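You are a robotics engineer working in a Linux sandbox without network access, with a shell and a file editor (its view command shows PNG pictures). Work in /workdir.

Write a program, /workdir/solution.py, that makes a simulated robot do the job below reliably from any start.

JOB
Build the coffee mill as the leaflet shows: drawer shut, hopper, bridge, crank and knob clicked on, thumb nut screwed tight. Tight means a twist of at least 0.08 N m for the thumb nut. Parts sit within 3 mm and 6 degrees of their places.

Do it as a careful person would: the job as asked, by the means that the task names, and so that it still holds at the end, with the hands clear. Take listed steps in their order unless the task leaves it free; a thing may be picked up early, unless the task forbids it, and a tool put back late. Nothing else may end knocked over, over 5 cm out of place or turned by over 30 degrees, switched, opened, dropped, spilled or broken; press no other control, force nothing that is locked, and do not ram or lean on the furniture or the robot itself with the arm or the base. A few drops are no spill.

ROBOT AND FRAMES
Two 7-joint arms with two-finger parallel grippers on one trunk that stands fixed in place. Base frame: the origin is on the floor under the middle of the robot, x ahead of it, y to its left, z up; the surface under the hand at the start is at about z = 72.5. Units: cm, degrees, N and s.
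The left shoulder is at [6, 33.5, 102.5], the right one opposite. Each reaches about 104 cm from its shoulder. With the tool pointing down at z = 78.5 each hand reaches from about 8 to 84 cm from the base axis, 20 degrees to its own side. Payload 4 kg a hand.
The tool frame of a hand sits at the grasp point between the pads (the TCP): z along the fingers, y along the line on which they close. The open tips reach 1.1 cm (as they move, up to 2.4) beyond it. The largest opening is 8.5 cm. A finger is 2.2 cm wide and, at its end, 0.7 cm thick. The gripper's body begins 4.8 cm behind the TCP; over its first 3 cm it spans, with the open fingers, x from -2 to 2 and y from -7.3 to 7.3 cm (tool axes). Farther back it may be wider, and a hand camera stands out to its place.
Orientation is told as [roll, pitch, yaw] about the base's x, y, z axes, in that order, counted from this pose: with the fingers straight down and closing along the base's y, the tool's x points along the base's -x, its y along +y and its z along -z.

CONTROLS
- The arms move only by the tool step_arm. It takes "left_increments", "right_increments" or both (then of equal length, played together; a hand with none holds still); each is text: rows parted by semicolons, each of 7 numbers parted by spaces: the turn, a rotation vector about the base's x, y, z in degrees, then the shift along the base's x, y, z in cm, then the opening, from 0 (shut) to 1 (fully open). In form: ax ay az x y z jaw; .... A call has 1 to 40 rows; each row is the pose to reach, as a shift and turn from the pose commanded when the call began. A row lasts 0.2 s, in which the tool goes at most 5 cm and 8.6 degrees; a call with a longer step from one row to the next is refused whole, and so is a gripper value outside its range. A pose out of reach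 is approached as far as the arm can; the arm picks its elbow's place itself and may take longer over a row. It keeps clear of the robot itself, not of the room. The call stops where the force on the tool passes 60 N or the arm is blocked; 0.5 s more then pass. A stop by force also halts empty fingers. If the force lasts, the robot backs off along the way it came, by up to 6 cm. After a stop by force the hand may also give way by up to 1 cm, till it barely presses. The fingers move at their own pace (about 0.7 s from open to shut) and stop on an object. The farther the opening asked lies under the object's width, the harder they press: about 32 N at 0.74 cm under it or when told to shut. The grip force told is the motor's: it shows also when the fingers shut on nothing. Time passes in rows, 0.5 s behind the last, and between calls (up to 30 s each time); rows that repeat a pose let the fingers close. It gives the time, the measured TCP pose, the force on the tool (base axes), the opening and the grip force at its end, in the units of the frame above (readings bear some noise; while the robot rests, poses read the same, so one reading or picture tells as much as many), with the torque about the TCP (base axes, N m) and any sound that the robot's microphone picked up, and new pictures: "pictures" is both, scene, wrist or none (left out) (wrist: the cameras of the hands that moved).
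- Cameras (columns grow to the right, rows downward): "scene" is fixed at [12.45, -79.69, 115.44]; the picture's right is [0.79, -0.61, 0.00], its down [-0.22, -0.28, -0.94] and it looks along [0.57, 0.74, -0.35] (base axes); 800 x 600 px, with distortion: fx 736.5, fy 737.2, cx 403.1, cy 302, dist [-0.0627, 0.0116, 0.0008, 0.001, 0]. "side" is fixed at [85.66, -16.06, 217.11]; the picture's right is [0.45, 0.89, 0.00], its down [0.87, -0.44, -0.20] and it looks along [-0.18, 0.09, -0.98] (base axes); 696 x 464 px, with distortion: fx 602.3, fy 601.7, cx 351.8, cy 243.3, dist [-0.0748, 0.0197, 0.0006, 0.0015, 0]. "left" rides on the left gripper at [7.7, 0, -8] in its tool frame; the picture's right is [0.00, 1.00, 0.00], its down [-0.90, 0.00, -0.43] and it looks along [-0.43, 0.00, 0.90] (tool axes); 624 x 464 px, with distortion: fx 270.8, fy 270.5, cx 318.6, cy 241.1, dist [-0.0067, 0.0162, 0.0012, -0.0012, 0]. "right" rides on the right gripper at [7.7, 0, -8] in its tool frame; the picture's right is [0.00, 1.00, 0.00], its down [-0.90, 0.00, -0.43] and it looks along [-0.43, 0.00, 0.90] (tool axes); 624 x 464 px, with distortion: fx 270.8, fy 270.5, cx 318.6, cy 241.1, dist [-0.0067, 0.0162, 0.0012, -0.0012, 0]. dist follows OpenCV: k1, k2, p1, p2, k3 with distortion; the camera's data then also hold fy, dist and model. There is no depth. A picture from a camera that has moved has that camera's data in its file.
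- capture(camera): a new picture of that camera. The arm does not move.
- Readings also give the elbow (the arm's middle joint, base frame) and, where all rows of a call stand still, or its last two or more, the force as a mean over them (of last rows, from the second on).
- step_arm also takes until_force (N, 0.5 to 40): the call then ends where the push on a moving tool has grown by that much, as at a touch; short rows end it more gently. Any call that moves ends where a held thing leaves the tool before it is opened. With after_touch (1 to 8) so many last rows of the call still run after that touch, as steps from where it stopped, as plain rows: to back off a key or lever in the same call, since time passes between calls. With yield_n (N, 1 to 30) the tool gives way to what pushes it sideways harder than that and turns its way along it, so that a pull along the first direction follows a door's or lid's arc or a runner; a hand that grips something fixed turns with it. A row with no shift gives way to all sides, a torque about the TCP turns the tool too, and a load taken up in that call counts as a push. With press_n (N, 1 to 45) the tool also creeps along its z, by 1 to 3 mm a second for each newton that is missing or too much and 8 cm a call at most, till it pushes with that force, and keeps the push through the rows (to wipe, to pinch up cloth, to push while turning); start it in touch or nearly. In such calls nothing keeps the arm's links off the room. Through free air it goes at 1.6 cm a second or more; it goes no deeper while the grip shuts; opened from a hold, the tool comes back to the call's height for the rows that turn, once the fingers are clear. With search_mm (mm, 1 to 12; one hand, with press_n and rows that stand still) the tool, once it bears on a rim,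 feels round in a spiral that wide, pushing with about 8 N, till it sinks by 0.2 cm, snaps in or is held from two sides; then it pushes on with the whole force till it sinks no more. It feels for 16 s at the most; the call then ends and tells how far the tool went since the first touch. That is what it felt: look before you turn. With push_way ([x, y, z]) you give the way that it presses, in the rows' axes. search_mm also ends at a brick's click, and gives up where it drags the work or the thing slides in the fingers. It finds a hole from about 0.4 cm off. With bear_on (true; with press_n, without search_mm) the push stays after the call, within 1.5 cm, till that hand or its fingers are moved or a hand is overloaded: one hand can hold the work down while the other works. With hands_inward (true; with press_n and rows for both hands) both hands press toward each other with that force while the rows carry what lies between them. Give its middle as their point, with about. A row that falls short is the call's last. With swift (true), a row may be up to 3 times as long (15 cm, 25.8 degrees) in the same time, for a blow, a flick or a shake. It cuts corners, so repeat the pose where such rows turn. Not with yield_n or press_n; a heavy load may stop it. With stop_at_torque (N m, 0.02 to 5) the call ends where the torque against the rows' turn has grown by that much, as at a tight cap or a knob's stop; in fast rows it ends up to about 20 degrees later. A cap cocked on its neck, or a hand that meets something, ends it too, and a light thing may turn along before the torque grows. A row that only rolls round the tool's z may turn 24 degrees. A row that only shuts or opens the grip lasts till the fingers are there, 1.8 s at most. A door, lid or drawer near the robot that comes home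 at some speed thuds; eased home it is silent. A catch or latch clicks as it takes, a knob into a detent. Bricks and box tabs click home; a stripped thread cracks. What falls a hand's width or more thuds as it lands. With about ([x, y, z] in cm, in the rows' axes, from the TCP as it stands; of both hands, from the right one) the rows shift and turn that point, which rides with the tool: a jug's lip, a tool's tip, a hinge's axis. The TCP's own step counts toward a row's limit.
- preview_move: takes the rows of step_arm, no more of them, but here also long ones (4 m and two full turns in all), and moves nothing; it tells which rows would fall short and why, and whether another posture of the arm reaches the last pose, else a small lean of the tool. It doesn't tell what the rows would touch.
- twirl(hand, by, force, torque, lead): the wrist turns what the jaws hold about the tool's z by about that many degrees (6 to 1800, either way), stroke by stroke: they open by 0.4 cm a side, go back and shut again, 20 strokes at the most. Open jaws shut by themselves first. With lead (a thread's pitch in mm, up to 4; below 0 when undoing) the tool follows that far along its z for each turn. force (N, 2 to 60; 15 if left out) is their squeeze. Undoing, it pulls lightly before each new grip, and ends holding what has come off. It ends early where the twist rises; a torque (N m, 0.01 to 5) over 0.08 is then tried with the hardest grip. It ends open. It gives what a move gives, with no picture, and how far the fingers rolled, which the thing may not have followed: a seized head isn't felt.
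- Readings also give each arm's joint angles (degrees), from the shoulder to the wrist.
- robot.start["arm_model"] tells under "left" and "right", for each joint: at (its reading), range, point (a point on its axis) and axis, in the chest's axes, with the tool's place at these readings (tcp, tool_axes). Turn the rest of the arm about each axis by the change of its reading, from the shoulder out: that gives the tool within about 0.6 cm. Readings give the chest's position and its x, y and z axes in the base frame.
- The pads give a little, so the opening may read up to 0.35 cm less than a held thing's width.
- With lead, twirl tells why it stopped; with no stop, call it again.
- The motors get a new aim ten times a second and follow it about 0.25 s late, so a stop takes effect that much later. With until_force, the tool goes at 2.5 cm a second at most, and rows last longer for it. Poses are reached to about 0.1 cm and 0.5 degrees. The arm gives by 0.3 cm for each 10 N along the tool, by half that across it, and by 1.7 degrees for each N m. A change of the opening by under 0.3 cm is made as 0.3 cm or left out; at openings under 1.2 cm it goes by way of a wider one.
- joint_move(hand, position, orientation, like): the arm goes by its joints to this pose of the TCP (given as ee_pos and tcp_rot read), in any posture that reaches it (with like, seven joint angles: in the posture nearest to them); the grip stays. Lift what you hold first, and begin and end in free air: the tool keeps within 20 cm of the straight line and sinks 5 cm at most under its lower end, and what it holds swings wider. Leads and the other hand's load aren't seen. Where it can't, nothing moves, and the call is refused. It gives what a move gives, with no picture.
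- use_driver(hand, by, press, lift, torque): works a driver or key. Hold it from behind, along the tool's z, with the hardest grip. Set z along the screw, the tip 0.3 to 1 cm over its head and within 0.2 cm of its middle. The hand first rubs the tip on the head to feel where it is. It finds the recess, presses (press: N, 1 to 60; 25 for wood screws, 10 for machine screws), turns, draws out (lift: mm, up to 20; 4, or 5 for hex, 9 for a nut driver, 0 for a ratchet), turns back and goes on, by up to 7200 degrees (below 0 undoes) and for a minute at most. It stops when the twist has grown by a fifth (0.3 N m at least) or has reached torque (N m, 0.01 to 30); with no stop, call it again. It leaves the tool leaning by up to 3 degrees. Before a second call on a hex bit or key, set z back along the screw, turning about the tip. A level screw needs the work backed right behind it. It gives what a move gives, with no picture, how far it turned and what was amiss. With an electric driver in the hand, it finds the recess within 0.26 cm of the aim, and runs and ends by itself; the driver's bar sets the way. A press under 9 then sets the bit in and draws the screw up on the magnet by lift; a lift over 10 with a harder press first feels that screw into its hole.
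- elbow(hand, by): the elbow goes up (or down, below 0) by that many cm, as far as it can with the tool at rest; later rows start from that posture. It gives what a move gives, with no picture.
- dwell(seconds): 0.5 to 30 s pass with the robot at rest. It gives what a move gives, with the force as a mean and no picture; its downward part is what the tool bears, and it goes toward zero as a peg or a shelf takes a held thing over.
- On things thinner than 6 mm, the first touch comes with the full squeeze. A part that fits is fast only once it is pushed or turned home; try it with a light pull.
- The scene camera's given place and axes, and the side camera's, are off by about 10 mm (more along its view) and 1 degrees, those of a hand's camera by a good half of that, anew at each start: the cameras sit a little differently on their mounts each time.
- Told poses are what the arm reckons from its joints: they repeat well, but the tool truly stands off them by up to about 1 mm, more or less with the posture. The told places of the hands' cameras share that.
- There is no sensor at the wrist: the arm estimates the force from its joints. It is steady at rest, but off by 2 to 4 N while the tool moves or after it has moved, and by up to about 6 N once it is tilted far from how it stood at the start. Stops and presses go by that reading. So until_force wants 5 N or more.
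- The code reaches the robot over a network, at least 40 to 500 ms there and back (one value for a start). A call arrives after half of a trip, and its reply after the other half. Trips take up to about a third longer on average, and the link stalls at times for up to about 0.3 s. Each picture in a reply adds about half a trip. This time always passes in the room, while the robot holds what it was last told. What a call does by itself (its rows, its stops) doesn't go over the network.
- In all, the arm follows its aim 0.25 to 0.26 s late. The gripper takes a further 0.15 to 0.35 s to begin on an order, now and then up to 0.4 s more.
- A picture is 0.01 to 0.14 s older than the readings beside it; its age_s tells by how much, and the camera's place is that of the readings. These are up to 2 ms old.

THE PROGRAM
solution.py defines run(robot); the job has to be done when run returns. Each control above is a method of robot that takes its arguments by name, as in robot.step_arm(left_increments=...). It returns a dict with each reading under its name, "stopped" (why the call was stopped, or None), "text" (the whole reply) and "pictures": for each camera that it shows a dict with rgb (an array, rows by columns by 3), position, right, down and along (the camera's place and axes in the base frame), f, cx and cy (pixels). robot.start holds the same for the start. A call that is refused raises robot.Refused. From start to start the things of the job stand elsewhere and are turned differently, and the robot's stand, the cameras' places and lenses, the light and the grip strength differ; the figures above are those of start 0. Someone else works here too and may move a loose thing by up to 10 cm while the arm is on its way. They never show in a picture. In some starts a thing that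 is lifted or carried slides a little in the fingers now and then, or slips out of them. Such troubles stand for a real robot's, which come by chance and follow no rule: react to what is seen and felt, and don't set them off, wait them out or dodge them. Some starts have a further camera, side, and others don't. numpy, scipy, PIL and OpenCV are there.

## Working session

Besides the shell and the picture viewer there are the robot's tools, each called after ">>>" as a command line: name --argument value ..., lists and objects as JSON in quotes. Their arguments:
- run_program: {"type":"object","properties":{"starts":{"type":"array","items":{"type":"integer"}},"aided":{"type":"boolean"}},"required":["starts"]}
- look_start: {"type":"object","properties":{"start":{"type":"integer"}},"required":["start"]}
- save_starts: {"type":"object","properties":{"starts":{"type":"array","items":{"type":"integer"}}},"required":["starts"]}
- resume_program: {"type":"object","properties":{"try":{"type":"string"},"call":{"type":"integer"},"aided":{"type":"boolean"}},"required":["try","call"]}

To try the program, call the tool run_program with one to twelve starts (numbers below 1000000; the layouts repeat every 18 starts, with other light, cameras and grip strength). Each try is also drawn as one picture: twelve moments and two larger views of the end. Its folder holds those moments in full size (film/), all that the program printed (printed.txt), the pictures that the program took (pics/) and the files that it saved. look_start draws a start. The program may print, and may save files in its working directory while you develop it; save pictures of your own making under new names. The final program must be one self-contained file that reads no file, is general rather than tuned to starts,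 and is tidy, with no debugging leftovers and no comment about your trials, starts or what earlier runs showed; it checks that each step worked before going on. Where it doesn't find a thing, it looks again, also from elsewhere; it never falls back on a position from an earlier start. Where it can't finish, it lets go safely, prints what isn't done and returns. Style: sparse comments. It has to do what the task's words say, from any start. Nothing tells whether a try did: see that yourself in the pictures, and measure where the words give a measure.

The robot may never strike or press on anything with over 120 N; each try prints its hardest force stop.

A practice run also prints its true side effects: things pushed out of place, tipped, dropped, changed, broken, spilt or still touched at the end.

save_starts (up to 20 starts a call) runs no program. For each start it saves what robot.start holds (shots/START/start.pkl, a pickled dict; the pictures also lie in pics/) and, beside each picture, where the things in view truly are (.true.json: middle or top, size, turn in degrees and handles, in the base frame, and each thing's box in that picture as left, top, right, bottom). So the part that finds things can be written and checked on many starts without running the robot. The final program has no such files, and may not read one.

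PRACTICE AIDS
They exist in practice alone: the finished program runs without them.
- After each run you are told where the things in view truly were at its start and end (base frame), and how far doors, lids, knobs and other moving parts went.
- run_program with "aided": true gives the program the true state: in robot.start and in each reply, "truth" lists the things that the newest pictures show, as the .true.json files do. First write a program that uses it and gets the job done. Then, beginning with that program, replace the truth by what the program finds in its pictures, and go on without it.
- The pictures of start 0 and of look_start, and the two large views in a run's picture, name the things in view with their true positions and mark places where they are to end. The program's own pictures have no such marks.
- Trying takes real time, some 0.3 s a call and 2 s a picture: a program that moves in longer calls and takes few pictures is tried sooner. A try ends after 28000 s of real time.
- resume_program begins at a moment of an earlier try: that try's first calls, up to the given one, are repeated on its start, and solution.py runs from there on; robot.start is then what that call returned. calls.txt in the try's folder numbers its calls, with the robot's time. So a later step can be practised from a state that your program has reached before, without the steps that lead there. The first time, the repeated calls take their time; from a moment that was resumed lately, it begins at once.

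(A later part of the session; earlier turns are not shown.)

>>> run_program --starts '[528,529,530,531,532,533]'

```text
start 528: the program ran to its end; ended at 1023 s after 424 calls; force stops 0; side effects: none; picture: runs/075_start528/film.png
truly, at the start (base frame, cm): coffee mill case middle [65.2, 0.3, 76.6], turned -21.0 degrees; grounds drawer middle [53.7, 20.6, 75.5], turned 84.0 degrees; burr ring middle [66.8, 16.5, 74.6], turned -144.0 degrees; burr spindle middle [72.2, 23.3, 79.1], turned -85.0 degrees; notched collar middle [58.6, -20.2, 73.7], turned 69.0 degrees; bean hopper middle [78.3, -22.0, 75.0], turned 86.0 degrees; bearing bridge middle [68.2, 35.1, 74.3], turned 56.0 degrees; mill crank middle [57.8, -32.8, 74.4], turned 71.0 degrees; thumb nut middle [46.2, -36.2, 74.2], turned 20.0 degrees; crank knob middle [47.7, -25.8, 74.5], turned -65.0 degrees; green prep board middle [60.8, -28.6, 72.9], turned -98.0 degrees; cream prep board middle [61.8, 28.0, 73.4], turned -85.0 degrees
truly, at the end (base frame, cm): coffee mill case middle [61.5, -0.4, 76.6], turned -90.0 degrees; grounds drawer middle [58.8, -0.4, 75.9], turned -90.0 degrees; burr ring middle [61.2, -0.4, 80.2], turned -80.0 degrees; burr spindle middle [61.2, -0.4, 83.5], turned -34.0 degrees; notched collar middle [61.2, -0.4, 86.5], turned 63.0 degrees; bean hopper middle [61.2, -0.4, 82.7], turned 159.0 degrees; bearing bridge middle [61.2, -0.4, 85.1], turned 90.0 degrees; mill crank middle [61.1, -4.3, 88.0], turned -91.0 degrees; thumb nut middle [61.2, -0.5, 89.1], turned 78.0 degrees; crank knob middle [61.0, -8.3, 89.6], turned -44.0 degrees; green prep board middle [60.7, -28.6, 72.9], turned -98.0 degrees; cream prep board middle [61.8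, 28.0, 73.4], turned -85.0 degrees
Trouble: there is something under the case.
The coffee mill is built.

start 529: the program ran to its end; ended at 1165 s after 428 calls; force stops 0; side effects: none; picture: runs/075_start529/film.png
truly, at the start (base frame, cm): coffee mill case middle [69.5, -4.1, 76.6], turned -105.0 degrees; grounds drawer middle [50.0, 15.4, 75.3], turned 53.0 degrees; burr ring middle [59.7, 29.8, 74.8], turned 156.0 degrees; burr spindle middle [72.7, 21.8, 79.1], turned -93.0 degrees; notched collar middle [56.2, -37.7, 73.7], turned 88.0 degrees; bean hopper middle [77.7, -18.8, 75.0], turned 86.0 degrees; bearing bridge middle [64.1, 17.8, 74.0], turned 28.0 degrees; mill crank middle [70.8, -30.8, 74.4], turned 12.0 degrees; thumb nut middle [51.8, -20.0, 74.2], turned 118.0 degrees; crank knob middle [61.5, -30.8, 74.5], turned -154.0 degrees; cream prep board middle [63.0, 27.8, 73.4], turned -93.0 degrees; green prep board middle [62.5, -29.6, 72.9], turned -85.0 degrees
truly, at the end (base frame, cm): coffee mill case middle [61.8, -4.1, 76.6], turned -90.0 degrees; grounds drawer middle [59.1, -4.1, 75.9], turned -90.0 degrees; burr ring middle [61.5, -4.1, 80.2], turned -152.0 degrees; burr spindle middle [61.5, -4.1, 83.5], turned -71.0 degrees; notched collar middle [61.5, -4.1, 86.5], turned 46.0 degrees; bean hopper middle [61.5, -4.1, 82.7], turned 160.0 degrees; bearing bridge middle [61.5, -4.1, 85.1], turned 90.0 degrees; mill crank middle [61.5, -8.0, 88.0], turned -90.0 degrees; thumb nut middle [61.5, -4.2, 89.1], turned 70.0 degrees; crank knob middle [61.4, -12.0, 89.6], turned -63.0 degrees; green prep board middle [62.5, -29.6, 72.9], turned -85.0 degrees; cream prep board middle [63.0, 27.8, 73.4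], turned -93.0 degrees
Trouble: the drawer has moved.
The coffee mill is built.

start 530: the program ran to its end; ended at 1088 s after 477 calls; force stops 0; side effects: none; picture: runs/075_start530/film.png
truly, at the start (base frame, cm): coffee mill case middle [53.8, -2.9, 76.6], turned -168.0 degrees; grounds drawer middle [48.4, 18.5, 75.5], turned 114.0 degrees; burr ring middle [68.1, 29.3, 74.8], turned -32.0 degrees; burr spindle middle [63.4, 18.0, 79.1], turned -92.0 degrees; notched collar middle [46.3, -40.1, 73.7], turned -59.0 degrees; bean hopper middle [41.2, -18.1, 75.2], turned 53.0 degrees; bearing bridge middle [51.4, 32.2, 74.3], turned -150.0 degrees; mill crank middle [39.8, -29.0, 74.4], turned -13.0 degrees; thumb nut middle [73.2, -24.6, 73.4], turned 38.0 degrees; crank knob middle [63.4, -20.3, 74.0], turned 16.0 degrees; green prep board middle [51.4, -31.0, 72.9], turned -96.0 degrees; cream prep board middle [53.6, 23.8, 73.4], turned -92.0 degrees; yellow beaker middle [63.5, -55.0, 76.9], turned -90.0 degrees; green beaker middle [73.0, -50.5, 76.9], turned -90.0 degrees
truly, at the end (base frame, cm): coffee mill case middle [53.2, -0.6, 76.6], turned -89.0 degrees; grounds drawer middle [50.5, -0.7, 75.9], turned -89.0 degrees; burr ring middle [52.9, -0.6, 80.2], turned 24.0 degrees; burr spindle middle [52.9, -0.6, 83.5], turned -21.0 degrees; notched collar middle [52.9, -0.6, 86.5], turned -113.0 degrees; bean hopper middle [52.9, -0.6, 82.7], turned 56.0 degrees; bearing bridge middle [52.9, -0.6, 85.1], turned -89.0 degrees; mill crank middle [53.1, -4.5, 88.0], turned -87.0 degrees; thumb nut middle [52.9, -0.7, 89.1], turned 11.0 degrees; crank knob middle [53.4, -8.5, 89.6], turned -54.0 degrees; green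 prep board middle [51.4, -31.0, 72.9], turned -96.0 degrees; cream prep board middle [53.6, 23.8, 73.4], turned -92.0 degrees; yellow beaker middle [63.5, -55.0, 76.9], turned -90.0 degrees
Trouble: the case slipped out of the fingers.
Trouble: the case slipped out of the fingers.
Trouble: the drawer slipped out of the fingers.
Trouble: the fingers did not get hold of the hopper.
The coffee mill is built.

start 531: the program ran to its end; ended at 1003 s after 438 calls; force stops 0; side effects: none; picture: runs/075_start531/film.png
truly, at the start (base frame, cm): coffee mill case middle [56.7, -8.1, 76.6], turned 13.0 degrees; grounds drawer middle [51.9, 14.8, 75.5], turned -122.0 degrees; burr ring middle [60.3, 29.0, 74.5], turned 34.0 degrees; burr spindle middle [69.7, 8.6, 79.1], turned -103.0 degrees; notched collar middle [61.8, -36.2, 73.7], turned -138.0 degrees; bean hopper middle [70.5, -27.6, 75.3], turned -172.0 degrees; bearing bridge middle [73.7, 18.4, 74.3], turned -146.0 degrees; mill crank middle [70.3, -39.7, 74.4], turned -167.0 degrees; thumb nut middle [41.4, -28.3, 73.4], turned -29.0 degrees; crank knob middle [49.2, -29.3, 74.5], turned -46.0 degrees; green prep board middle [59.7, -31.5, 72.9], turned -77.0 degrees; cream prep board middle [61.2, 16.2, 73.4], turned -103.0 degrees
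truly, at the end (base frame, cm): coffee mill case middle [59.6, -6.2, 76.6], turned -91.0 degrees; grounds drawer middle [56.9, -6.3, 75.9], turned -91.0 degrees; burr ring middle [59.2, -6.2, 80.2], turned 73.0 degrees; burr spindle middle [59.3, -6.2, 83.5], turned -57.0 degrees; notched collar middle [59.3, -6.2, 86.5], turned 173.0 degrees; bean hopper middle [59.3, -6.2, 82.7], turned -57.0 degrees; bearing bridge middle [59.3, -6.2, 85.1], turned -90.0 degrees; mill crank middle [59.1, -10.1, 88.0], turned -93.0 degrees; thumb nut middle [59.3, -6.3, 89.1], turned -40.0 degrees; crank knob middle [58.9, -14.1, 89.6], turned -53.0 degrees; green prep board middle [59.7, -31.5, 72.9], turned -77.0 degrees
Trouble: the case has moved.
Trouble: the nut slipped out of the fingers.
The coffee mill is built.

start 532: the program ran to its end; ended at 923 s after 401 calls; force stops 0; side effects: none; picture: runs/075_start532/film.png
truly, at the start (base frame, cm): coffee mill case middle [53.5, -10.7, 76.6], turned 120.0 degrees; grounds drawer middle [67.2, 22.6, 75.5], turned -95.0 degrees; burr ring middle [37.1, 22.0, 74.8], turned -20.0 degrees; burr spindle middle [61.4, 11.3, 79.1], turned -92.0 degrees; notched collar middle [43.9, -26.3, 73.7], turned 96.0 degrees; bean hopper middle [63.1, -43.6, 75.3], turned -31.0 degrees; bearing bridge middle [49.9, 22.1, 74.3], turned 163.0 degrees; mill crank middle [57.5, -23.7, 74.4], turned 3.0 degrees; thumb nut middle [68.6, -26.2, 73.8], turned 82.0 degrees; crank knob middle [38.9, -39.3, 74.5], turned 121.0 degrees; green prep board middle [53.0, -34.9, 72.9], turned -87.0 degrees; cream prep board middle [51.6, 17.1, 73.4], turned -92.0 degrees
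truly, at the end (base frame, cm): coffee mill case middle [53.0, -2.7, 76.6], turned -89.0 degrees; grounds drawer middle [50.3, -2.8, 75.9], turned -89.0 degrees; burr ring middle [52.7, -2.7, 80.2], turned 22.0 degrees; burr spindle middle [52.7, -2.7, 83.5], turned -56.0 degrees; notched collar middle [52.7, -2.7, 86.5], turned 94.0 degrees; bean hopper middle [52.7, -2.7, 82.7], turned -79.0 degrees; bearing bridge middle [52.7, -2.7, 85.1], turned -89.0 degrees; mill crank middle [52.8, -6.6, 88.0], turned -89.0 degrees; thumb nut middle [52.7, -2.8, 89.1], turned 158.0 degrees; crank knob middle [52.8, -10.6, 89.6], turned -52.0 degrees; green prep board middle [53.0, -34.9, 72.9], turned -87.0 degrees; yellow beaker middle [63.5, -60.0, 76.9], turned -90.0 degrees; cream prep board middle [51.6, 17.1, 73.4], turned -92.0 degrees
The coffee mill is built.

start 533: the program ran to its end; ended at 1066 s after 418 calls; force stops 0; side effects: none; picture: runs/075_start533/film.png
truly, at the start (base frame, cm): coffee mill case middle [63.2, -2.6, 76.6], turned 44.0 degrees; grounds drawer middle [44.5, 17.6, 75.5], turned -143.0 degrees; burr ring middle [48.4, 34.2, 74.8], turned 38.0 degrees; burr spindle middle [68.8, 19.1, 79.1], turned -89.0 degrees; notched collar middle [42.0, -35.2, 73.7], turned -138.0 degrees; bean hopper middle [64.9, -21.3, 75.3], turned -126.0 degrees; bearing bridge middle [59.4, 27.0, 74.3], turned 26.0 degrees; mill crank middle [71.9, -35.0, 74.1], turned -121.0 degrees; thumb nut middle [49.0, -21.0, 74.2], turned -160.0 degrees; crank knob middle [48.1, -29.1, 74.5], turned -125.0 degrees; green prep board middle [56.6, -29.7, 72.9], turned -97.0 degrees; cream prep board middle [58.8, 24.4, 73.4], turned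 -89.0 degrees; yellow beaker middle [68.5, -50.0, 76.9], turned -90.0 degrees; green beaker middle [78.0, -45.5, 76.9], turned -90.0 degrees
truly, at the end (base frame, cm): coffee mill case middle [58.3, -3.9, 76.6], turned -90.0 degrees; grounds drawer middle [55.6, -4.0, 75.9], turned -90.0 degrees; burr ring middle [58.0, -3.9, 80.2], turned 89.0 degrees; burr spindle middle [58.0, -3.9, 83.5], turned -54.0 degrees; notched collar middle [58.0, -3.9, 86.5], turned -70.0 degrees; bean hopper middle [58.0, -3.9, 82.7], turned -154.0 degrees; bearing bridge middle [58.0, -3.9, 85.1], turned 90.0 degrees; mill crank middle [57.9, -7.8, 88.0], turned -91.0 degrees; thumb nut middle [58.0, -4.0, 89.1], turned 143.0 degrees; crank knob middle [57.8, -11.8, 89.6], turned -51.0 degrees; green prep board middle [56.6, -29.7, 72.9], turned -97.0 degrees; cream prep board middle [58.8, 24.4, 73.4], turned -89.0 degrees; yellow beaker middle [68.5, -50.0, 76.9], turned -90.0 degrees
The coffee mill is built.
```

>>> run_program --starts '[534,535,536,537,538,539]'

```text
start 534: the program ran to its end; ended at 968 s after 423 calls; force stops 0; side effects: none; picture: runs/076_start534/film.png
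truly, at the start (base frame, cm): coffee mill case middle [60.9, 13.0, 76.6], turned 88.0 degrees; grounds drawer middle [43.7, 30.9, 75.5], turned 59.0 degrees; burr ring middle [46.6, 43.1, 74.8], turned 162.0 degrees; burr spindle middle [59.2, 30.4, 79.1], turned -88.0 degrees; notched collar middle [48.5, -27.9, 72.9], turned -90.0 degrees; bean hopper middle [63.9, -5.1, 75.3], turned 176.0 degrees; bearing bridge middle [62.7, 43.7, 74.0], turned 0.0 degrees; mill crank middle [52.9, -12.0, 74.4], turned 159.0 degrees; thumb nut middle [54.9, -22.3, 74.2], turned 134.0 degrees; crank knob middle [43.8, -10.9, 74.5], turned 119.0 degrees; cream prep board middle [49.0, 35.6, 73.4], turned -88.0 degrees; green prep board middle [51.9, -12.6, 72.9], turned -99.0 degrees
truly, at the end (base frame, cm): coffee mill case middle [50.9, 8.4, 76.6], turned -90.0 degrees; grounds drawer middle [48.1, 8.4, 75.9], turned -90.0 degrees; burr ring middle [50.5, 8.4, 80.2], turned -141.0 degrees; burr spindle middle [50.6, 8.4, 83.5], turned -44.0 degrees; notched collar middle [50.6, 8.4, 86.5], turned -26.0 degrees; bean hopper middle [50.6, 8.4, 82.7], turned -154.0 degrees; bearing bridge middle [50.6, 8.4, 85.1], turned -90.0 degrees; mill crank middle [50.6, 4.5, 88.0], turned -89.0 degrees; thumb nut middle [50.6, 8.3, 89.1], turned 123.0 degrees; crank knob middle [50.7, 0.5, 89.6], turned 171.0 degrees; cream prep board middle [49.0, 35.6, 73.4], turned -88.0 degrees; yellow beaker middle [63.5, -40.0, 76.9], turned -90.0 degrees; yellow beaker lid middle [62.5, -50.5, 73.5], turned -90.0 degrees
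Trouble: the bridge has moved.
The coffee mill is built.

start 535: the program ran to its end; ended at 1153 s after 468 calls; force stops 0; side effects: none; picture: runs/076_start535/film.png
truly, at the start (base frame, cm): coffee mill case middle [54.4, 0.1, 76.6], turned 22.0 degrees; grounds drawer middle [47.4, 20.5, 75.5], turned -100.0 degrees; burr ring middle [56.4, 37.1, 74.8], turned -71.0 degrees; burr spindle middle [57.0, 23.4, 79.1], turned -86.0 degrees; notched collar middle [62.7, -32.8, 73.4], turned 109.0 degrees; bean hopper middle [59.5, -16.3, 75.3], turned -34.0 degrees; bearing bridge middle [47.5, 35.5, 74.0], turned 116.0 degrees; mill crank middle [38.5, -36.0, 74.1], turned -99.0 degrees; thumb nut middle [38.2, -14.1, 74.2], turned -152.0 degrees; crank knob middle [57.0, -35.6, 73.7], turned -87.0 degrees; green prep board middle [46.0, -23.2, 72.9], turned -86.0 degrees; cream prep board middle [46.7, 28.2, 73.4], turned -86.0 degrees
truly, at the end (base frame, cm): coffee mill case middle [50.1, 1.1, 76.6], turned -90.0 degrees; grounds drawer middle [47.4, 1.1, 75.9], turned -90.0 degrees; burr ring middle [49.9, 1.1, 80.2], turned -24.0 degrees; burr spindle middle [49.8, 1.1, 83.5], turned -34.0 degrees; notched collar middle [49.8, 1.1, 86.5], turned 67.0 degrees; bean hopper middle [49.8, 1.1, 82.7], turned 12.0 degrees; bearing bridge middle [49.8, 1.1, 85.1], turned 90.0 degrees; mill crank middle [49.7, -2.8, 88.0], turned -92.0 degrees; thumb nut middle [49.8, 1.0, 89.1], turned -156.0 degrees; crank knob middle [49.6, -6.8, 89.6], turned -123.0 degrees; cream prep board middle [46.7, 28.2, 73.4], turned -86.0 degrees; yellow beaker middle [58.5, -50.0, 76.9], turned -90.0 degrees; green prep board middle [46.0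, -23.2, 72.9], turned -86.0 degrees; yellow beaker lid middle [57.5, -60.5, 73.5], turned -90.0 degrees; green beaker middle [68.0, -45.5, 76.9], turned -90.0 degrees
The coffee mill is built.

start 536: the program ran to its end; ended at 1182 s after 474 calls; force stops 0; side effects: none; picture: runs/076_start536/film.png
truly, at the start (base frame, cm): coffee mill case middle [61.5, 3.4, 76.6], turned -165.0 degrees; grounds drawer middle [40.5, 15.1, 75.5], turned 73.0 degrees; burr ring middle [49.3, 27.7, 74.8], turned 102.0 degrees; burr spindle middle [61.3, 19.6, 79.1], turned -89.0 degrees; notched collar middle [50.5, -35.9, 73.7], turned 47.0 degrees; bean hopper middle [65.2, -27.9, 75.3], turned -146.0 degrees; bearing bridge middle [66.8, 24.6, 74.0], turned 103.0 degrees; mill crank middle [36.8, -13.0, 73.6], turned 12.0 degrees; thumb nut middle [39.2, -37.3, 73.8], turned 146.0 degrees; crank knob middle [44.1, -26.2, 74.5], turned -105.0 degrees; cream prep board middle [51.2, 24.9, 73.4], turned -89.0 degrees; green prep board middle [55.2, -28.1, 72.9], turned -89.0 degrees; coffee mill leaflet middle [85.0, 7.7, 85.8], turned -91.0 degrees; yellow beaker middle [63.5, -50.0, 76.9], turned -90.0 degrees; green beaker middle [73.0, -45.5, 76.9], turned -90.0 degrees
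truly, at the end (base frame, cm): coffee mill case middle [58.6, -1.7, 76.6], turned -91.0 degrees; grounds drawer middle [55.9, -1.6, 75.9], turned -91.0 degrees; burr ring middle [58.3, -1.7, 80.2], turned 139.0 degrees; burr spindle middle [58.3, -1.7, 83.5], turned -40.0 degrees; notched collar middle [58.3, -1.7, 86.5], turned 125.0 degrees; bean hopper middle [58.3, -1.7, 82.7], turned 151.0 degrees; bearing bridge middle [58.3, -1.7, 85.1], turned 90.0 degrees; mill crank middle [58.3, -5.6, 88.0], turned -90.0 degrees; thumb nut middle [58.3, -1.8, 89.1], turned 60.0 degrees; crank knob middle [58.3, -9.6, 89.6], turned -64.0 degrees; cream prep board middle [51.2, 24.9, 73.4], turned -89.0 degrees; green prep board middle [55.2, -28.1, 72.9], turned -89.0 degrees; yellow beaker middle [63.5, -50.0, 76.9], turned -90.0 degrees
Trouble: the drawer is not in its place.
Trouble: the ring slipped out of the fingers.
The coffee mill is built.

start 537: the program ran to its end; ended at 1307 s after 558 calls; force stops 0; side effects: none; picture: runs/076_start537/film.png
truly, at the start (base frame, cm): coffee mill case middle [73.5, 16.2, 76.6], turned -179.0 degrees; grounds drawer middle [55.6, 25.0, 75.3], turned -102.0 degrees; burr ring middle [74.3, 40.1, 74.8], turned 77.0 degrees; burr spindle middle [72.5, 32.0, 79.1], turned -90.0 degrees; notched collar middle [74.9, -23.6, 73.7], turned -103.0 degrees; bean hopper middle [77.5, -11.0, 75.1], turned 63.0 degrees; bearing bridge middle [49.8, 50.0, 74.0], turned 158.0 degrees; mill crank middle [62.2, -15.5, 74.4], turned 81.0 degrees; thumb nut middle [49.9, -11.2, 74.2], turned -27.0 degrees; crank knob middle [56.7, -22.2, 74.5], turned 37.0 degrees; cream prep board middle [62.5, 37.5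, 73.4], turned -90.0 degrees; green prep board middle [62.4, -20.0, 72.9], turned -85.0 degrees
truly, at the end (base frame, cm): coffee mill case middle [61.4, 2.8, 76.6], turned -90.0 degrees; grounds drawer middle [58.7, 2.8, 75.9], turned -90.0 degrees; burr ring middle [61.1, 2.8, 80.2], turned 110.0 degrees; burr spindle middle [61.1, 2.8, 83.5], turned -46.0 degrees; notched collar middle [61.1, 2.8, 86.5], turned -18.0 degrees; bean hopper middle [61.1, 2.8, 82.7], turned 146.0 degrees; bearing bridge middle [61.1, 2.8, 85.1], turned 90.0 degrees; mill crank middle [61.0, -1.1, 88.0], turned -91.0 degrees; thumb nut middle [61.1, 2.7, 89.1], turned -93.0 degrees; crank knob middle [60.9, -5.1, 89.6], turned -57.0 degrees; cream prep board middle [62.5, 37.5, 73.4], turned -90.0 degrees
Trouble: the drawer has moved.
Trouble: the crank slipped out of the fingers.
The coffee mill is built.

start 538: the program ran to its end; ended at 914 s after 396 calls; force stops 0; side effects: none; picture: runs/076_start538/film.png
truly, at the start (base frame, cm): coffee mill case middle [57.5, 10.3, 76.6], turned 160.0 degrees; grounds drawer middle [36.2, 21.9, 75.5], turned 93.0 degrees; burr ring middle [36.8, 42.3, 74.8], turned -44.0 degrees; burr spindle middle [57.2, 27.1, 79.1], turned -87.0 degrees; notched collar middle [46.3, -28.4, 73.7], turned -143.0 degrees; bean hopper middle [61.9, -8.3, 75.1], turned 110.0 degrees; bearing bridge middle [45.5, 35.9, 74.3], turned -110.0 degrees; mill crank middle [63.9, -21.4, 74.1], turned 115.0 degrees; thumb nut middle [33.1, -10.5, 73.9], turned 102.0 degrees; crank knob middle [35.9, -18.2, 74.5], turned -5.0 degrees; cream prep board middle [46.9, 32.1, 73.4], turned -87.0 degrees; green prep board middle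 [48.3, -19.9, 72.9], turned -93.0 degrees
truly, at the end (base frame, cm): coffee mill case middle [48.4, 4.5, 76.6], turned -90.0 degrees; grounds drawer middle [45.7, 4.4, 75.9], turned -90.0 degrees; burr ring middle [48.1, 4.5, 80.2], turned -10.0 degrees; burr spindle middle [48.1, 4.5, 83.5], turned -46.0 degrees; notched collar middle [48.1, 4.5, 86.5], turned 164.0 degrees; bean hopper middle [48.1, 4.5, 82.7], turned 60.0 degrees; bearing bridge middle [48.1, 4.5, 85.1], turned -90.0 degrees; mill crank middle [48.2, 0.6, 88.0], turned -89.0 degrees; thumb nut middle [48.1, 4.4, 89.1], turned 48.0 degrees; crank knob middle [48.3, -3.4, 89.6], turned -41.0 degrees; cream prep board middle [46.9, 32.1, 73.4], turned -87.0 degrees; yellow beaker middle [58.5, -45.0, 76.9], turned -90.0 degrees; yellow beaker lid middle [57.5, -55.5, 73.5], turned -90.0 degrees; green prep board middle [48.3, -19.9, 72.9], turned -93.0 degrees; green beaker middle [68.0, -40.5, 76.9], turned -90.0 degrees
The coffee mill is built.

start 539: the program ran to its end; ended at 1043 s after 408 calls; force stops 0; side effects: none; picture: runs/076_start539/film.png
truly, at the start (base frame, cm): coffee mill case middle [52.8, 3.0, 76.6], turned -130.0 degrees; grounds drawer middle [34.9, 24.3, 75.5], turned -70.0 degrees; burr ring middle [32.3, 36.0, 74.5], turned -63.0 degrees; burr spindle middle [58.4, 25.4, 79.1], turned -90.0 degrees; notched collar middle [44.3, -9.0, 73.5], turned 1.0 degrees; bean hopper middle [56.5, -32.1, 75.1], turned 178.0 degrees; bearing bridge middle [62.8, 20.2, 74.0], turned 162.0 degrees; mill crank middle [39.5, -23.1, 74.4], turned 76.0 degrees; thumb nut middle [57.6, -14.8, 74.2], turned 153.0 degrees; crank knob middle [40.9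, -33.2, 74.1], turned -113.0 degrees; green prep board middle [47.2, -20.3, 72.9], turned -89.0 degrees; cream prep board middle [48.4, 30.9, 73.4], turned -90.0 degrees; green beaker middle [68.0, -40.5, 76.9], turned -90.0 degrees; coffee mill leaflet middle [82.0, 14.6, 85.8], turned -95.0 degrees; yellow beaker middle [58.5, -45.0, 76.9], turned -90.0 degrees
truly, at the end (base frame, cm): coffee mill case middle [53.0, 6.7, 76.6], turned -90.0 degrees; grounds drawer middle [50.3, 6.7, 75.9], turned -90.0 degrees; burr ring middle [52.7, 6.7, 80.2], turned -5.0 degrees; burr spindle middle [52.7, 6.7, 83.5], turned -51.0 degrees; notched collar middle [52.7, 6.7, 86.5], turned 24.0 degrees; bean hopper middle [52.7, 6.7, 82.7], turned -57.0 degrees; bearing bridge middle [52.7, 6.7, 85.1], turned 90.0 degrees; mill crank middle [52.6, 2.8, 88.0], turned -91.0 degrees; thumb nut middle [52.7, 6.6, 89.1], turned 152.0 degrees; crank knob middle [52.5, -1.2, 89.6], turned -40.0 degrees; cream prep board middle [48.4, 30.9, 73.4], turned -90.0 degrees; yellow beaker middle [58.5, -45.0, 76.9], turned -90.0 degrees; green prep board middle [47.2, -20.3, 72.9], turned -89.0 degrees; yellow beaker lid middle [57.5, -55.5, 73.5], turned -90.0 degrees; green beaker middle [68.0, -40.5, 76.9], turned -90.0 degrees; green beaker lid middle [57.5, -65.0, 73.5], turned -90.0 degrees
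Trouble: the case has moved.
The coffee mill is built.
```

```bash
cd /workdir; cmp solution.py final_v5.py && echo same; for s in 076_start536 075_start528 075_start530; do echo $s; awk '{printf "%s:%s:%s ", $1,$2,substr($4,1,1)}' runs/$s/calls.txt | cut -c1-2600; echo; ls runs/$s/pics | grep png | sort -n | head -75 | tr '\n' ' '; echo; done
```

```text
same
076_start536
1:1.4:s 2:4.4:j 3:6.3:s 4:6.6:c 5:8.6:s 6:8.9:c 7:11.3:s 8:11.6:c 9:13.7:s 10:13.9:c 11:15.0:s 12:19.1:j 13:21.9:s 14:22.1:c 15:24.0:s 16:24.3:c 17:26.8:s 18:27.0:c 19:29.1:s 20:29.4:c 21:54.7:s 22:55.0:c 23:56.8:s 24:57.0:c 25:60.5:s 26:60.8:c 27:62.7:s 28:62.9:c 29:66.4:s 30:66.7:c 31:70.2:s 32:70.4:c 33:72.3:s 34:72.6:c 35:75.9:s 36:76.2:c 37:78.3:s 38:78.5:c 39:80.0:s 40:82.2:j 41:85.5:s 42:85.7:c 43:87.5:s 44:87.7:c 45:91.2:s 46:91.5:c 47:93.2:s 48:93.4:c 49:97.0:s 50:97.2:c 51:100.5:s 52:100.8:c 53:102.7:s 54:102.9:c 55:106.2:s 56:106.5:c 57:108.6:s 58:108.8:c 59:139.7:s 60:139.9:c 61:143.5:s 62:143.8:c 63:147.3:s 64:147.5:c 65:149.6:s 66:154.6:s 67:155.5:s 68:155.8:c 69:158.9:s 70:160.9:s 71:162.3:s 72:165.7:s 73:168.3:s 74:169.7:s 75:170.8:s 76:172.4:s 77:177.8:j 78:181.1:s 79:181.4:c 80:184.9:s 81:185.2:c 82:188.7:s 83:188.9:c 84:191.0:s 85:200.1:j 86:201.5:s 87:204.1:s 88:204.3:c 89:208.5:s 90:208.7:c 91:217.9:s 92:218.2:c 93:221.3:s 94:223.2:s 95:224.5:s 96:230.0:s 97:232.1:s 98:232.4:c 99:234.5:s 100:234.8:c 101:237.8:s 102:238.0:c 103:240.2:s 104:240.4:c 105:242.5:s 106:247.7:s 107:250.7:s 108:254.3:s 109:255.6:s 110:256.8:s 111:261.9:s 112:262.1:c 113:264.4:s 114:264.7:c 115:267.7:s 116:272.7:j 117:276.1:s 118:276.4:c 119:279.9:s 120:280.1:c 121:283.6:s 122:283.9:c 123:286.8:s 124:287.0:c 125:291.4:s 126:291.6:c 127:301.0:s 128:301.9:s 129:302.2:c 130:305.3:s 131:307.4:s 132:310.7:s 133:313.6:s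 134:313.9:c 135:316.4:s 136:316.7:c 137:318.9:s 138:327.4:s 139:328.8:s 140:330.1:s 141:335.2:s 142:335.5:c 143:337.8:s 144:338.1:c 145:341.0:s 146:342.6:s 147:344.4:s 148:349.5:s 149:350.7:s 150:351.6:s 151:353.4:s 152:354.9:s 153:355.2:c 154:357.5:s 155:357.8:c 156:359.8:s 157:364.7:j 158:367.1:s 159:367.4:c 160:371.5:s 161:371.8:c 162:373.8:s 163:378.4:s 164:378.7:c 165:381.8:s 166:383.8:s 167:385.2:s 168:386.0:s 169:387.3:s 170:388.3:s 171:390.0:s 172:392.6:j 173:395.9:s 174:396.1:c 175:400.2:s 176:400.5:c 177:402.2:s 178:409.2:j 179:411.2:s 180:413.8:s 181:414.1:c 182:417.6:s 183:417.8:c 184:421.3:s 185:421.6:c 186:426.6:s 187:426.9:c 188:431.1:s 189:431.3:c 190:434.1:s 191:435.2:s 192:435.5:c 193:438.6:s 194:440.4:s 195:441.7:s 196:444.7:s 197:445.0:c 198:447.3:s 199:447.6:c 200:449.3:s 201:451.6:s 202:455.1:s 203:456.4:s 204:457.6:s 205:459.2:s 206:461.1:s 207:461.4:c 208:465.1:s 209:465.3:c 210:468.0:s 211:468.2:c 212:472.6:s 213:472.8:c 214:475.3:s 215:476.5:s 216:476.7:c 217:479.8:s 218:481.3:s 219:482.9:s 220:485.3:s 221:485.6:c 222:487.9:s 223:488.2:c 224:490.0:s 225:495.3:s 226:496.7:s 227:498.2:s 228:500.0:s 229:502.2:s 230:502.4:c 231:

000_left.png 000_right.png 000_scene.png 000_side.png 005_left.png 007_left.png 010_left.png 012_left.png 017_right.png 019_right.png 022_right.png 024_right.png 028_right.png 030_right.png 033_right.png 035_right.png 038_right.png 040_right.png 043_right.png 045_right.png 048_right.png 053_left.png 055_left.png 058_left.png 060_left.png 063_left.png 065_left.png 068_left.png 070_left.png 073_left.png 076_left.png 078_left.png 081_left.png 086_left.png 099_right.png 101_right.png 104_right.png 110_left.png 112_left.png 115_left.png 122_left.png 124_left.png 126_left.png 128_left.png 138_left.png 140_left.png 145_right.png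 147_right.png 149_right.png 151_right.png 154_right.png 157_right.png 163_right.png 165_right.png 172_right.png 174_right.png 184_right.png 186_right.png 190_left.png 193_left.png 196_left.png 207_right.png 209_right.png 215_left.png 217_left.png 219_left.png 221_left.png 223_left.png 226_left.png 232_left.png 234_left.png 242_left.png 245_left.png 247_left.png 249_left.png 
075_start528
1:1.4:s 2:4.5:j 3:6.4:s 4:6.6:c 5:8.4:s 6:8.6:c 7:11.0:s 8:11.2:c 9:13.4:s 10:13.6:c 11:14.6:s 12:18.4:j 13:21.1:s 14:21.4:c 15:23.2:s 16:23.4:c 17:25.6:s 18:25.9:c 19:27.9:s 20:28.1:c 21:51.0:s 22:51.2:c 23:53.0:s 24:53.3:c 25:56.8:s 26:57.0:c 27:58.6:s 28:58.8:c 29:62.3:s 30:62.5:c 31:65.9:s 32:66.2:c 33:68.4:s 34:68.6:c 35:71.8:s 36:72.0:c 37:74.1:s 38:74.3:c 39:75.7:s 40:78.4:j 41:82.5:s 42:82.7:c 43:84.5:s 44:84.7:c 45:88.2:s 46:88.4:c 47:91.1:s 48:91.3:c 49:94.7:s 50:95.0:c 51:98.2:s 52:98.4:c 53:100.6:s 54:100.8:c 55:104.1:s 56:104.3:c 57:106.4:s 58:106.7:c 59:132.4:s 60:132.6:c 61:136.1:s 62:136.3:c 63:139.7:s 64:139.9:c 65:142.0:s 66:145.7:s 67:145.9:c 68:149.1:s 69:151.2:s 70:152.6:s 71:155.8:s 72:157.8:s 73:159.0:s 74:160.4:s 75:162.6:s 76:164.5:s 77:165.6:s 78:167.8:s 79:172.5:j 80:176.0:s 81:176.2:c 82:179.7:s 83:179.9:c 84:183.4:s 85:183.6:c 86:186.7:s 87:190.7:s 88:190.9:c 89:193.9:s 90:196.0:s 91:197.3:s 92:199.0:s 93:202.0:s 94:203.3:s 95:204.4:s 96:206.0:s 97:209.3:s 98:209.7:c 99:213.1:s 100:213.3:c 101:216.8:s 102:217.0:c 103:219.0:s 104:223.5:j 105:225.4:s 106:228.8:s 107:229.0:c 108:233.0:s 109:233.2:c 110:241.7:s 111:241.9:c 112:245.0:s 113:246.8:s 114:248.9:s 115:254.1:s 116:256.0:s 117:256.2:c 118:258.2:s 119:258.4:c 120:260.7:s 121:269.2:s 122:270.6:s 123:271.9:s 124:277.0:s 125:277.2:c 126:279.5:s 127:279.7:c 128:282.2:s 129:283.7:s 130:285.4:s 131:290.0:s 132:291.1:s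 133:292.0:s 134:293.9:s 135:295.5:s 136:295.7:c 137:298.0:s 138:298.2:c 139:300.9:s 140:301.1:c 141:305.2:s 142:305.4:c 143:307.8:s 144:312.1:s 145:312.3:c 146:315.4:s 147:317.2:s 148:318.5:s 149:321.3:s 150:321.5:c 151:323.8:s 152:324.0:c 153:325.9:s 154:329.4:s 155:330.7:s 156:331.8:s 157:333.4:s 158:335.7:s 159:335.9:c 160:339.6:s 161:339.8:c 162:343.2:s 163:343.5:c 164:348.5:s 165:348.7:c 166:351.3:s 167:352.7:s 168:352.9:c 169:356.2:s 170:357.7:s 171:359.2:s 172:362.0:s 173:362.2:c 174:364.6:s 175:364.8:c 176:367.8:s 177:368.0:c 178:370.3:s 179:370.5:c 180:372.3:s 181:377.6:s 182:378.9:s 183:380.2:s 184:381.9:s 185:384.1:s 186:384.3:c 187:387.9:s 188:388.1:c 189:389.7:s 190:394.7:j 191:398.0:s 192:398.2:c 193:402.5:s 194:402.7:c 195:406.8:s 196:408.1:s 197:408.3:c 198:411.4:s 199:412.7:s 200:414.0:s 201:417.2:s 202:417.4:c 203:419.7:s 204:419.9:c 205:421.7:s 206:430.4:s 207:432.3:s 208:434.1:s 209:435.4:s 210:436.5:s 211:438.4:s 212:440.6:s 213:440.8:c 214:444.5:s 215:444.7:c 216:446.8:s 217:448.1:s 218:449.2:s 219:451.3:s 220:453.4:s 221:455.3:s 222:456.8:s 223:458.1:s 224:459.4:s 225:459.7:c 226:463.3:s 227:463.6:c 228:465.5:s 229:470.3:j 230:473.9:s 231:47

000_left.png 000_right.png 000_scene.png 000_side.png 005_left.png 007_left.png 009_left.png 012_left.png 017_right.png 019_right.png 022_right.png 024_right.png 027_right.png 029_right.png 032_right.png 034_right.png 037_right.png 039_right.png 042_right.png 044_right.png 047_right.png 052_left.png 054_left.png 057_left.png 059_left.png 062_left.png 064_left.png 067_left.png 069_left.png 072_left.png 075_left.png 077_left.png 080_left.png 083_left.png 100_right.png 103_right.png 105_right.png 109_right.png 120_right.png 123_right.png 125_right.png 131_left.png 133_left.png 136_left.png 143_left.png 145_left.png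 152_left.png 154_left.png 164_left.png 166_left.png 169_left.png 171_left.png 174_left.png 180_left.png 182_left.png 190_left.png 192_left.png 194_left.png 196_left.png 199_left.png 205_left.png 207_left.png 209_left.png 211_left.png 219_left.png 221_left.png 226_right.png 228_right.png 231_right.png 236_right.png 239_right.png 248_right.png 251_right.png 261_right.png 263_right.png 
075_start530
1:1.3:s 2:3.6:j 3:5.6:s 4:5.8:c 5:7.6:s 6:7.8:c 7:9.9:s 8:10.1:c 9:11.8:s 10:11.9:c 11:12.8:s 12:16.4:j 13:19.0:s 14:19.2:c 15:20.9:s 16:21.0:c 17:23.3:s 18:23.4:c 19:25.2:s 20:25.3:c 21:49.0:s 22:49.1:c 23:50.6:s 24:50.7:c 25:54.1:s 26:54.2:c 27:55.8:s 28:55.9:c 29:59.2:s 30:59.5:c 31:62.8:s 32:63.0:c 33:64.9:s 34:65.0:c 35:68.2:s 36:68.3:c 37:70.2:s 38:70.3:c 39:71.7:s 40:73.7:j 41:76.9:s 42:77.0:c 43:78.6:s 44:78.8:c 45:82.2:s 46:82.3:c 47:83.8:s 48:84.1:c 49:87.4:s 50:87.5:c 51:90.7:s 52:90.8:c 53:92.5:s 54:92.7:c 55:95.8:s 56:95.9:c 57:97.9:s 58:98.0:c 59:124.6:s 60:126.7:j 61:129.8:s 62:129.9:c 63:133.3:s 64:133.4:c 65:136.7:s 66:136.9:c 67:138.8:s 68:142.2:s 69:142.4:c 70:145.3:s 71:147.3:s 72:148.5:s 73:151.3:s 74:152.7:s 75:153.5:s 76:155.8:s 77:157.2:s 78:157.3:c 79:160.7:s 80:160.8:c 81:164.2:s 82:164.3:c 83:166.2:s 84:168.8:s 85:169.0:c 86:171.9:s 87:173.8:s 88:175.3:s 89:176.5:s 90:177.9:s 91:178.8:s 92:180.8:s 93:183.9:s 94:184.0:c 95:187.3:s 96:187.5:c 97:190.8:s 98:191.0:c 99:192.8:s 100:196.5:s 101:196.7:c 102:199.6:s 103:201.5:s 104:202.8:s 105:204.2:s 106:206.7:s 107:208.3:s 108:209.4:s 109:210.7:s 110:213.9:s 111:214.1:c 112:217.4:s 113:217.6:c 114:221.0:s 115:221.2:c 116:223.0:s 117:227.4:j 118:229.8:s 119:229.9:c 120:234.1:s 121:234.2:c 122:241.7:s 123:241.8:c 124:244.8:s 125:246.5:s 126:247.8:s 127:250.0:s 128:251.3:s 129:252.3:s 130:253.9:s 131:257.2:j 132:260.5:s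 133:260.6:c 134:264.0:s 135:264.1:c 136:267.5:s 137:267.6:c 138:269.4:s 139:278.5:j 140:280.3:s 141:283.0:s 142:283.1:c 143:286.6:s 144:286.7:c 145:290.1:s 146:290.2:c 147:300.4:s 148:300.5:c 149:304.6:s 150:304.8:c 151:309.2:s 152:309.3:c 153:312.3:s 154:314.2:s 155:315.2:s 156:320.6:s 157:321.8:s 158:321.9:c 159:324.1:s 160:324.3:c 161:326.3:s 162:334.7:s 163:336.0:s 164:337.2:s 165:341.9:s 166:342.1:c 167:344.2:s 168:344.3:c 169:346.5:s 170:348.0:s 171:349.8:s 172:354.2:s 173:355.2:s 174:356.1:s 175:357.9:s 176:359.4:s 177:359.5:c 178:361.7:s 179:361.8:c 180:366.1:s 181:366.2:c 182:370.4:s 183:370.5:c 184:372.7:s 185:373.9:s 186:374.1:c 187:377.0:s 188:379.0:s 189:380.2:s 190:384.8:s 191:385.0:c 192:387.2:s 193:387.3:c 194:388.9:s 195:392.4:s 196:393.8:s 197:394.9:s 198:396.3:s 199:398.6:s 200:398.7:c 201:402.2:s 202:402.4:c 203:404.9:s 204:405.0:c 205:409.2:s 206:409.3:c 207:411.6:s 208:416.3:s 209:416.5:c 210:419.4:s 211:421.1:s 212:422.5:s 213:425.4:s 214:425.6:c 215:427.8:s 216:427.9:c 217:429.5:s 218:434.7:s 219:436.4:s 220:437.9:s 221:439.3:s 222:441.4:s 223:441.5:c 224:445.1:s 225:445.2:c 226:446.7:s 227:452.6:j 228:454.9:s 229:455.0:c 230:459.0:s 231:459.1:c 2

000_left.png 000_right.png 000_scene.png 000_side.png 005_left.png 007_left.png 009_left.png 012_left.png 017_right.png 019_right.png 021_right.png 024_right.png 027_right.png 029_right.png 032_right.png 034_right.png 037_right.png 039_right.png 042_right.png 044_right.png 047_right.png 052_left.png 054_left.png 057_left.png 059_left.png 062_left.png 064_left.png 067_left.png 069_left.png 072_left.png 077_right.png 080_right.png 082_right.png 086_right.png 096_right.png 099_right.png 101_right.png 104_right.png 115_right.png 117_right.png 119_right.png 123_right.png 134_right.png 136_right.png 139_right.png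 143_left.png 146_left.png 148_left.png 160_right.png 162_right.png 164_right.png 170_left.png 172_left.png 174_left.png 177_left.png 179_left.png 181_left.png 188_left.png 190_left.png 197_left.png 199_left.png 208_left.png 211_left.png 213_left.png 215_left.png 218_left.png 224_left.png 226_left.png 233_left.png 235_left.png 237_left.png 240_left.png 243_left.png 248_left.png 250_left.png 
```

View /workdir/runs/076_start536/film.png

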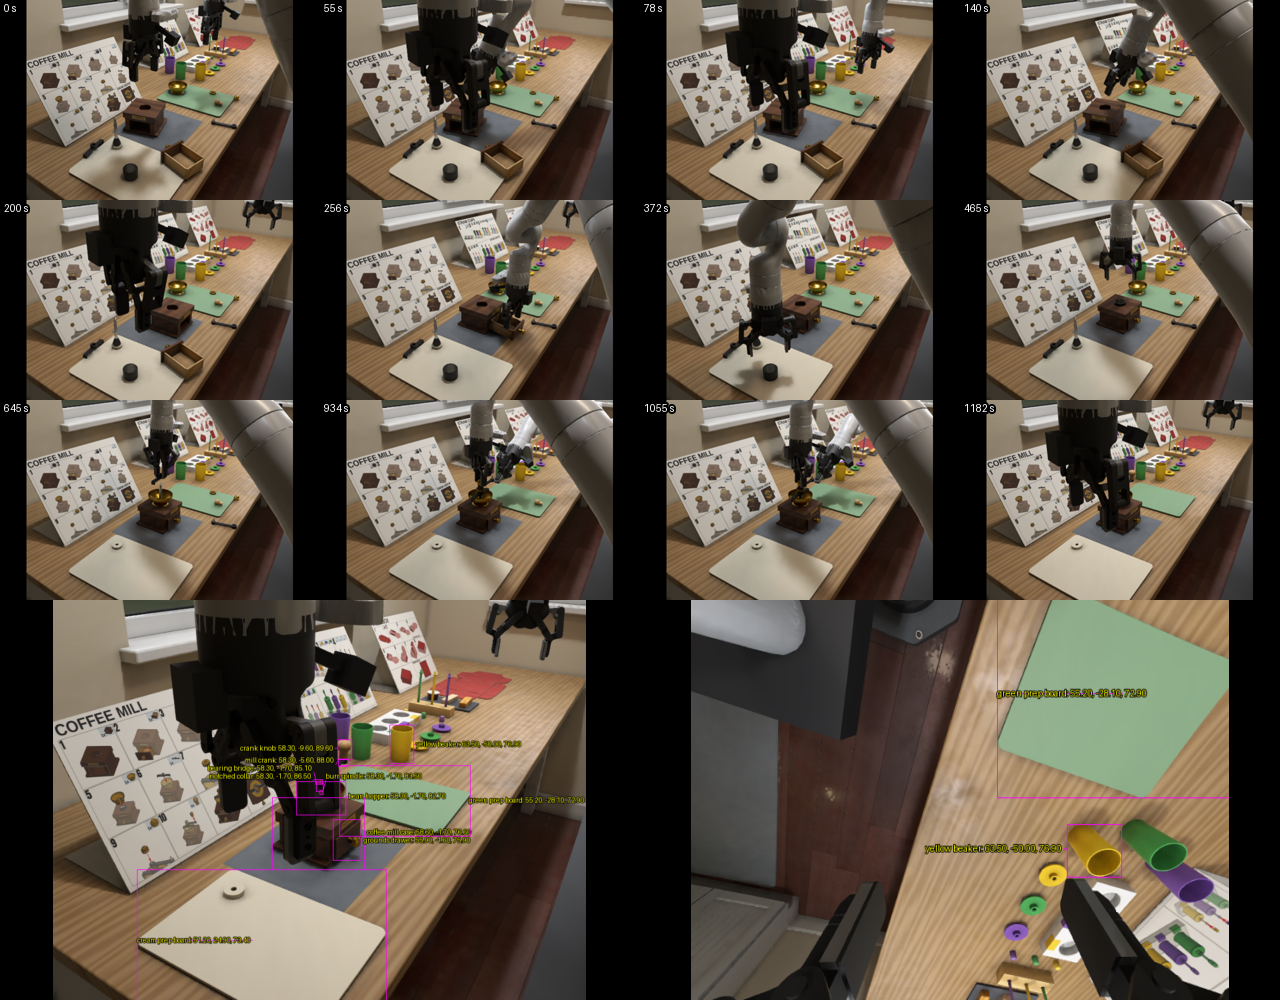

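```bash
cd /workdir; ls runs/076_start536/film; python - <<'E'
import cv2,glob,numpy as np
def im(r,n):
    f=glob.glob(f'/workdir/runs/{r}/pics/{n:03d}_*.png')[0]; a=cv2.resize(cv2.imread(f),(468,348)); cv2.putText(a,f'{r[-3:]} #{n}',(5,20),0,0.6,(0,255,255),2); return a
rows=[[im('076_start536',n) for n in (124,128,138,140)],[im('075_start528',n) for n in (80,83,100,103)]]
print(sorted(int(f.split('/')[-1].split('_')[0]) for f in glob.glob('/workdir/runs/075_start530/pics/*right.png')))
cv2.imwrite('o.png',np.vstack([np.hstack(r) for r in rows]))
E
```

```text
00_0s.png
01_55s.png
02_78s.png
03_140s.png
04_200s.png
05_256s.png
06_372s.png
07_465s.png
08_645s.png
09_934s.png
10_1055s.png
11_1182s.png
[0, 17, 19, 21, 24, 27, 29, 32, 34, 37, 39, 42, 44, 47, 77, 80, 82, 86, 96, 99, 101, 104, 115, 117, 119, 123, 134, 136, 139, 160, 162, 164, 264, 267, 270, 279, 282, 284, 286, 289, 294, 296, 306, 308, 317, 320, 363, 365, 368, 374, 376, 383, 385, 387, 389, 393, 398, 400, 407, 409, 420, 422, 424, 426, 429, 434, 437, 444, 446, 448, 450, 472, 474, 476, 478, 480, 482, 485, 491, 493, 500, 502, 511, 513, 515, 517]
```

View /workdir/o.png

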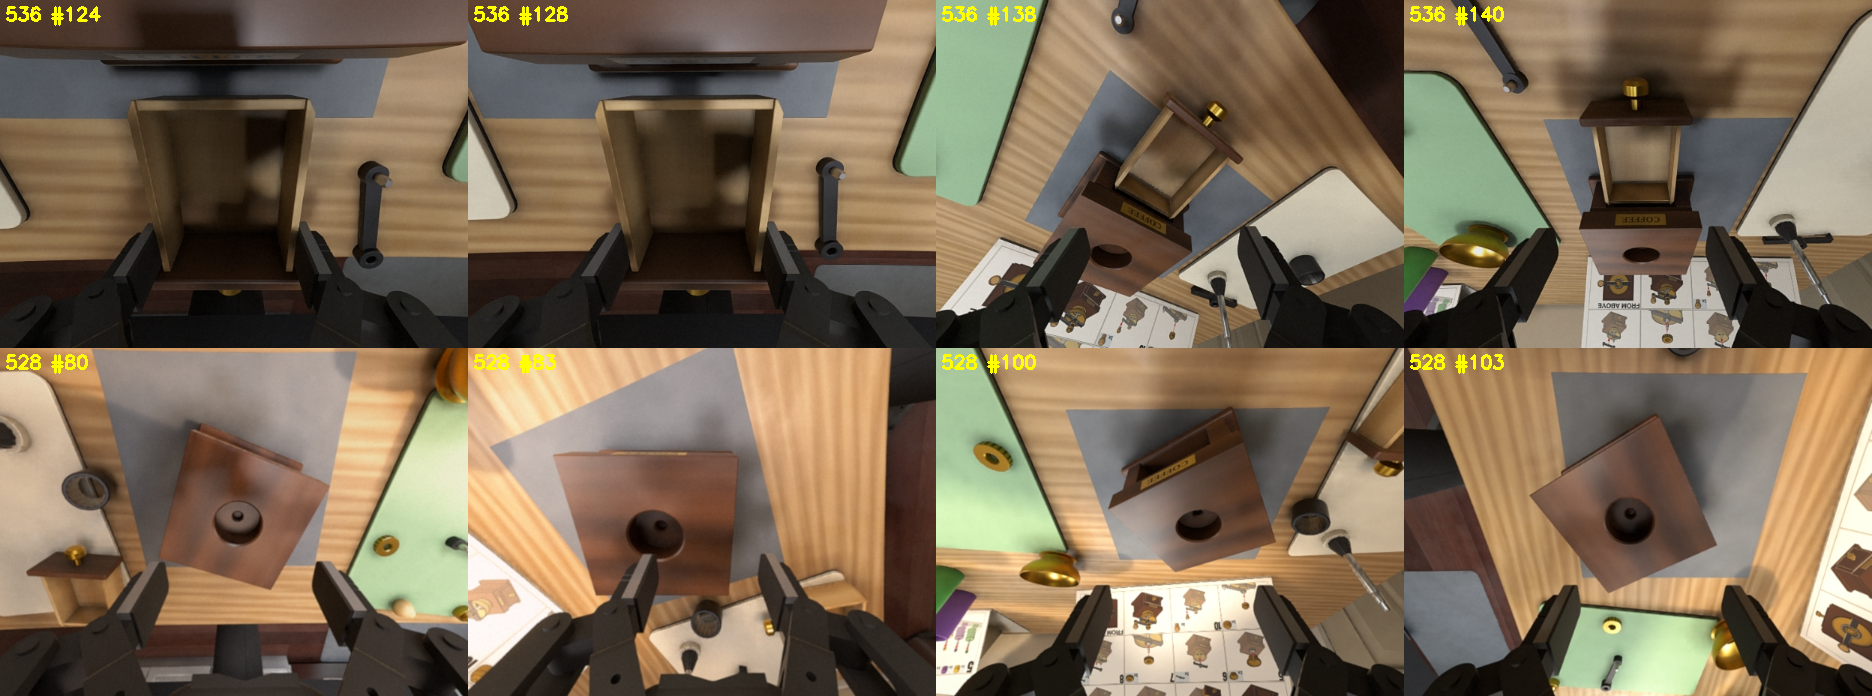

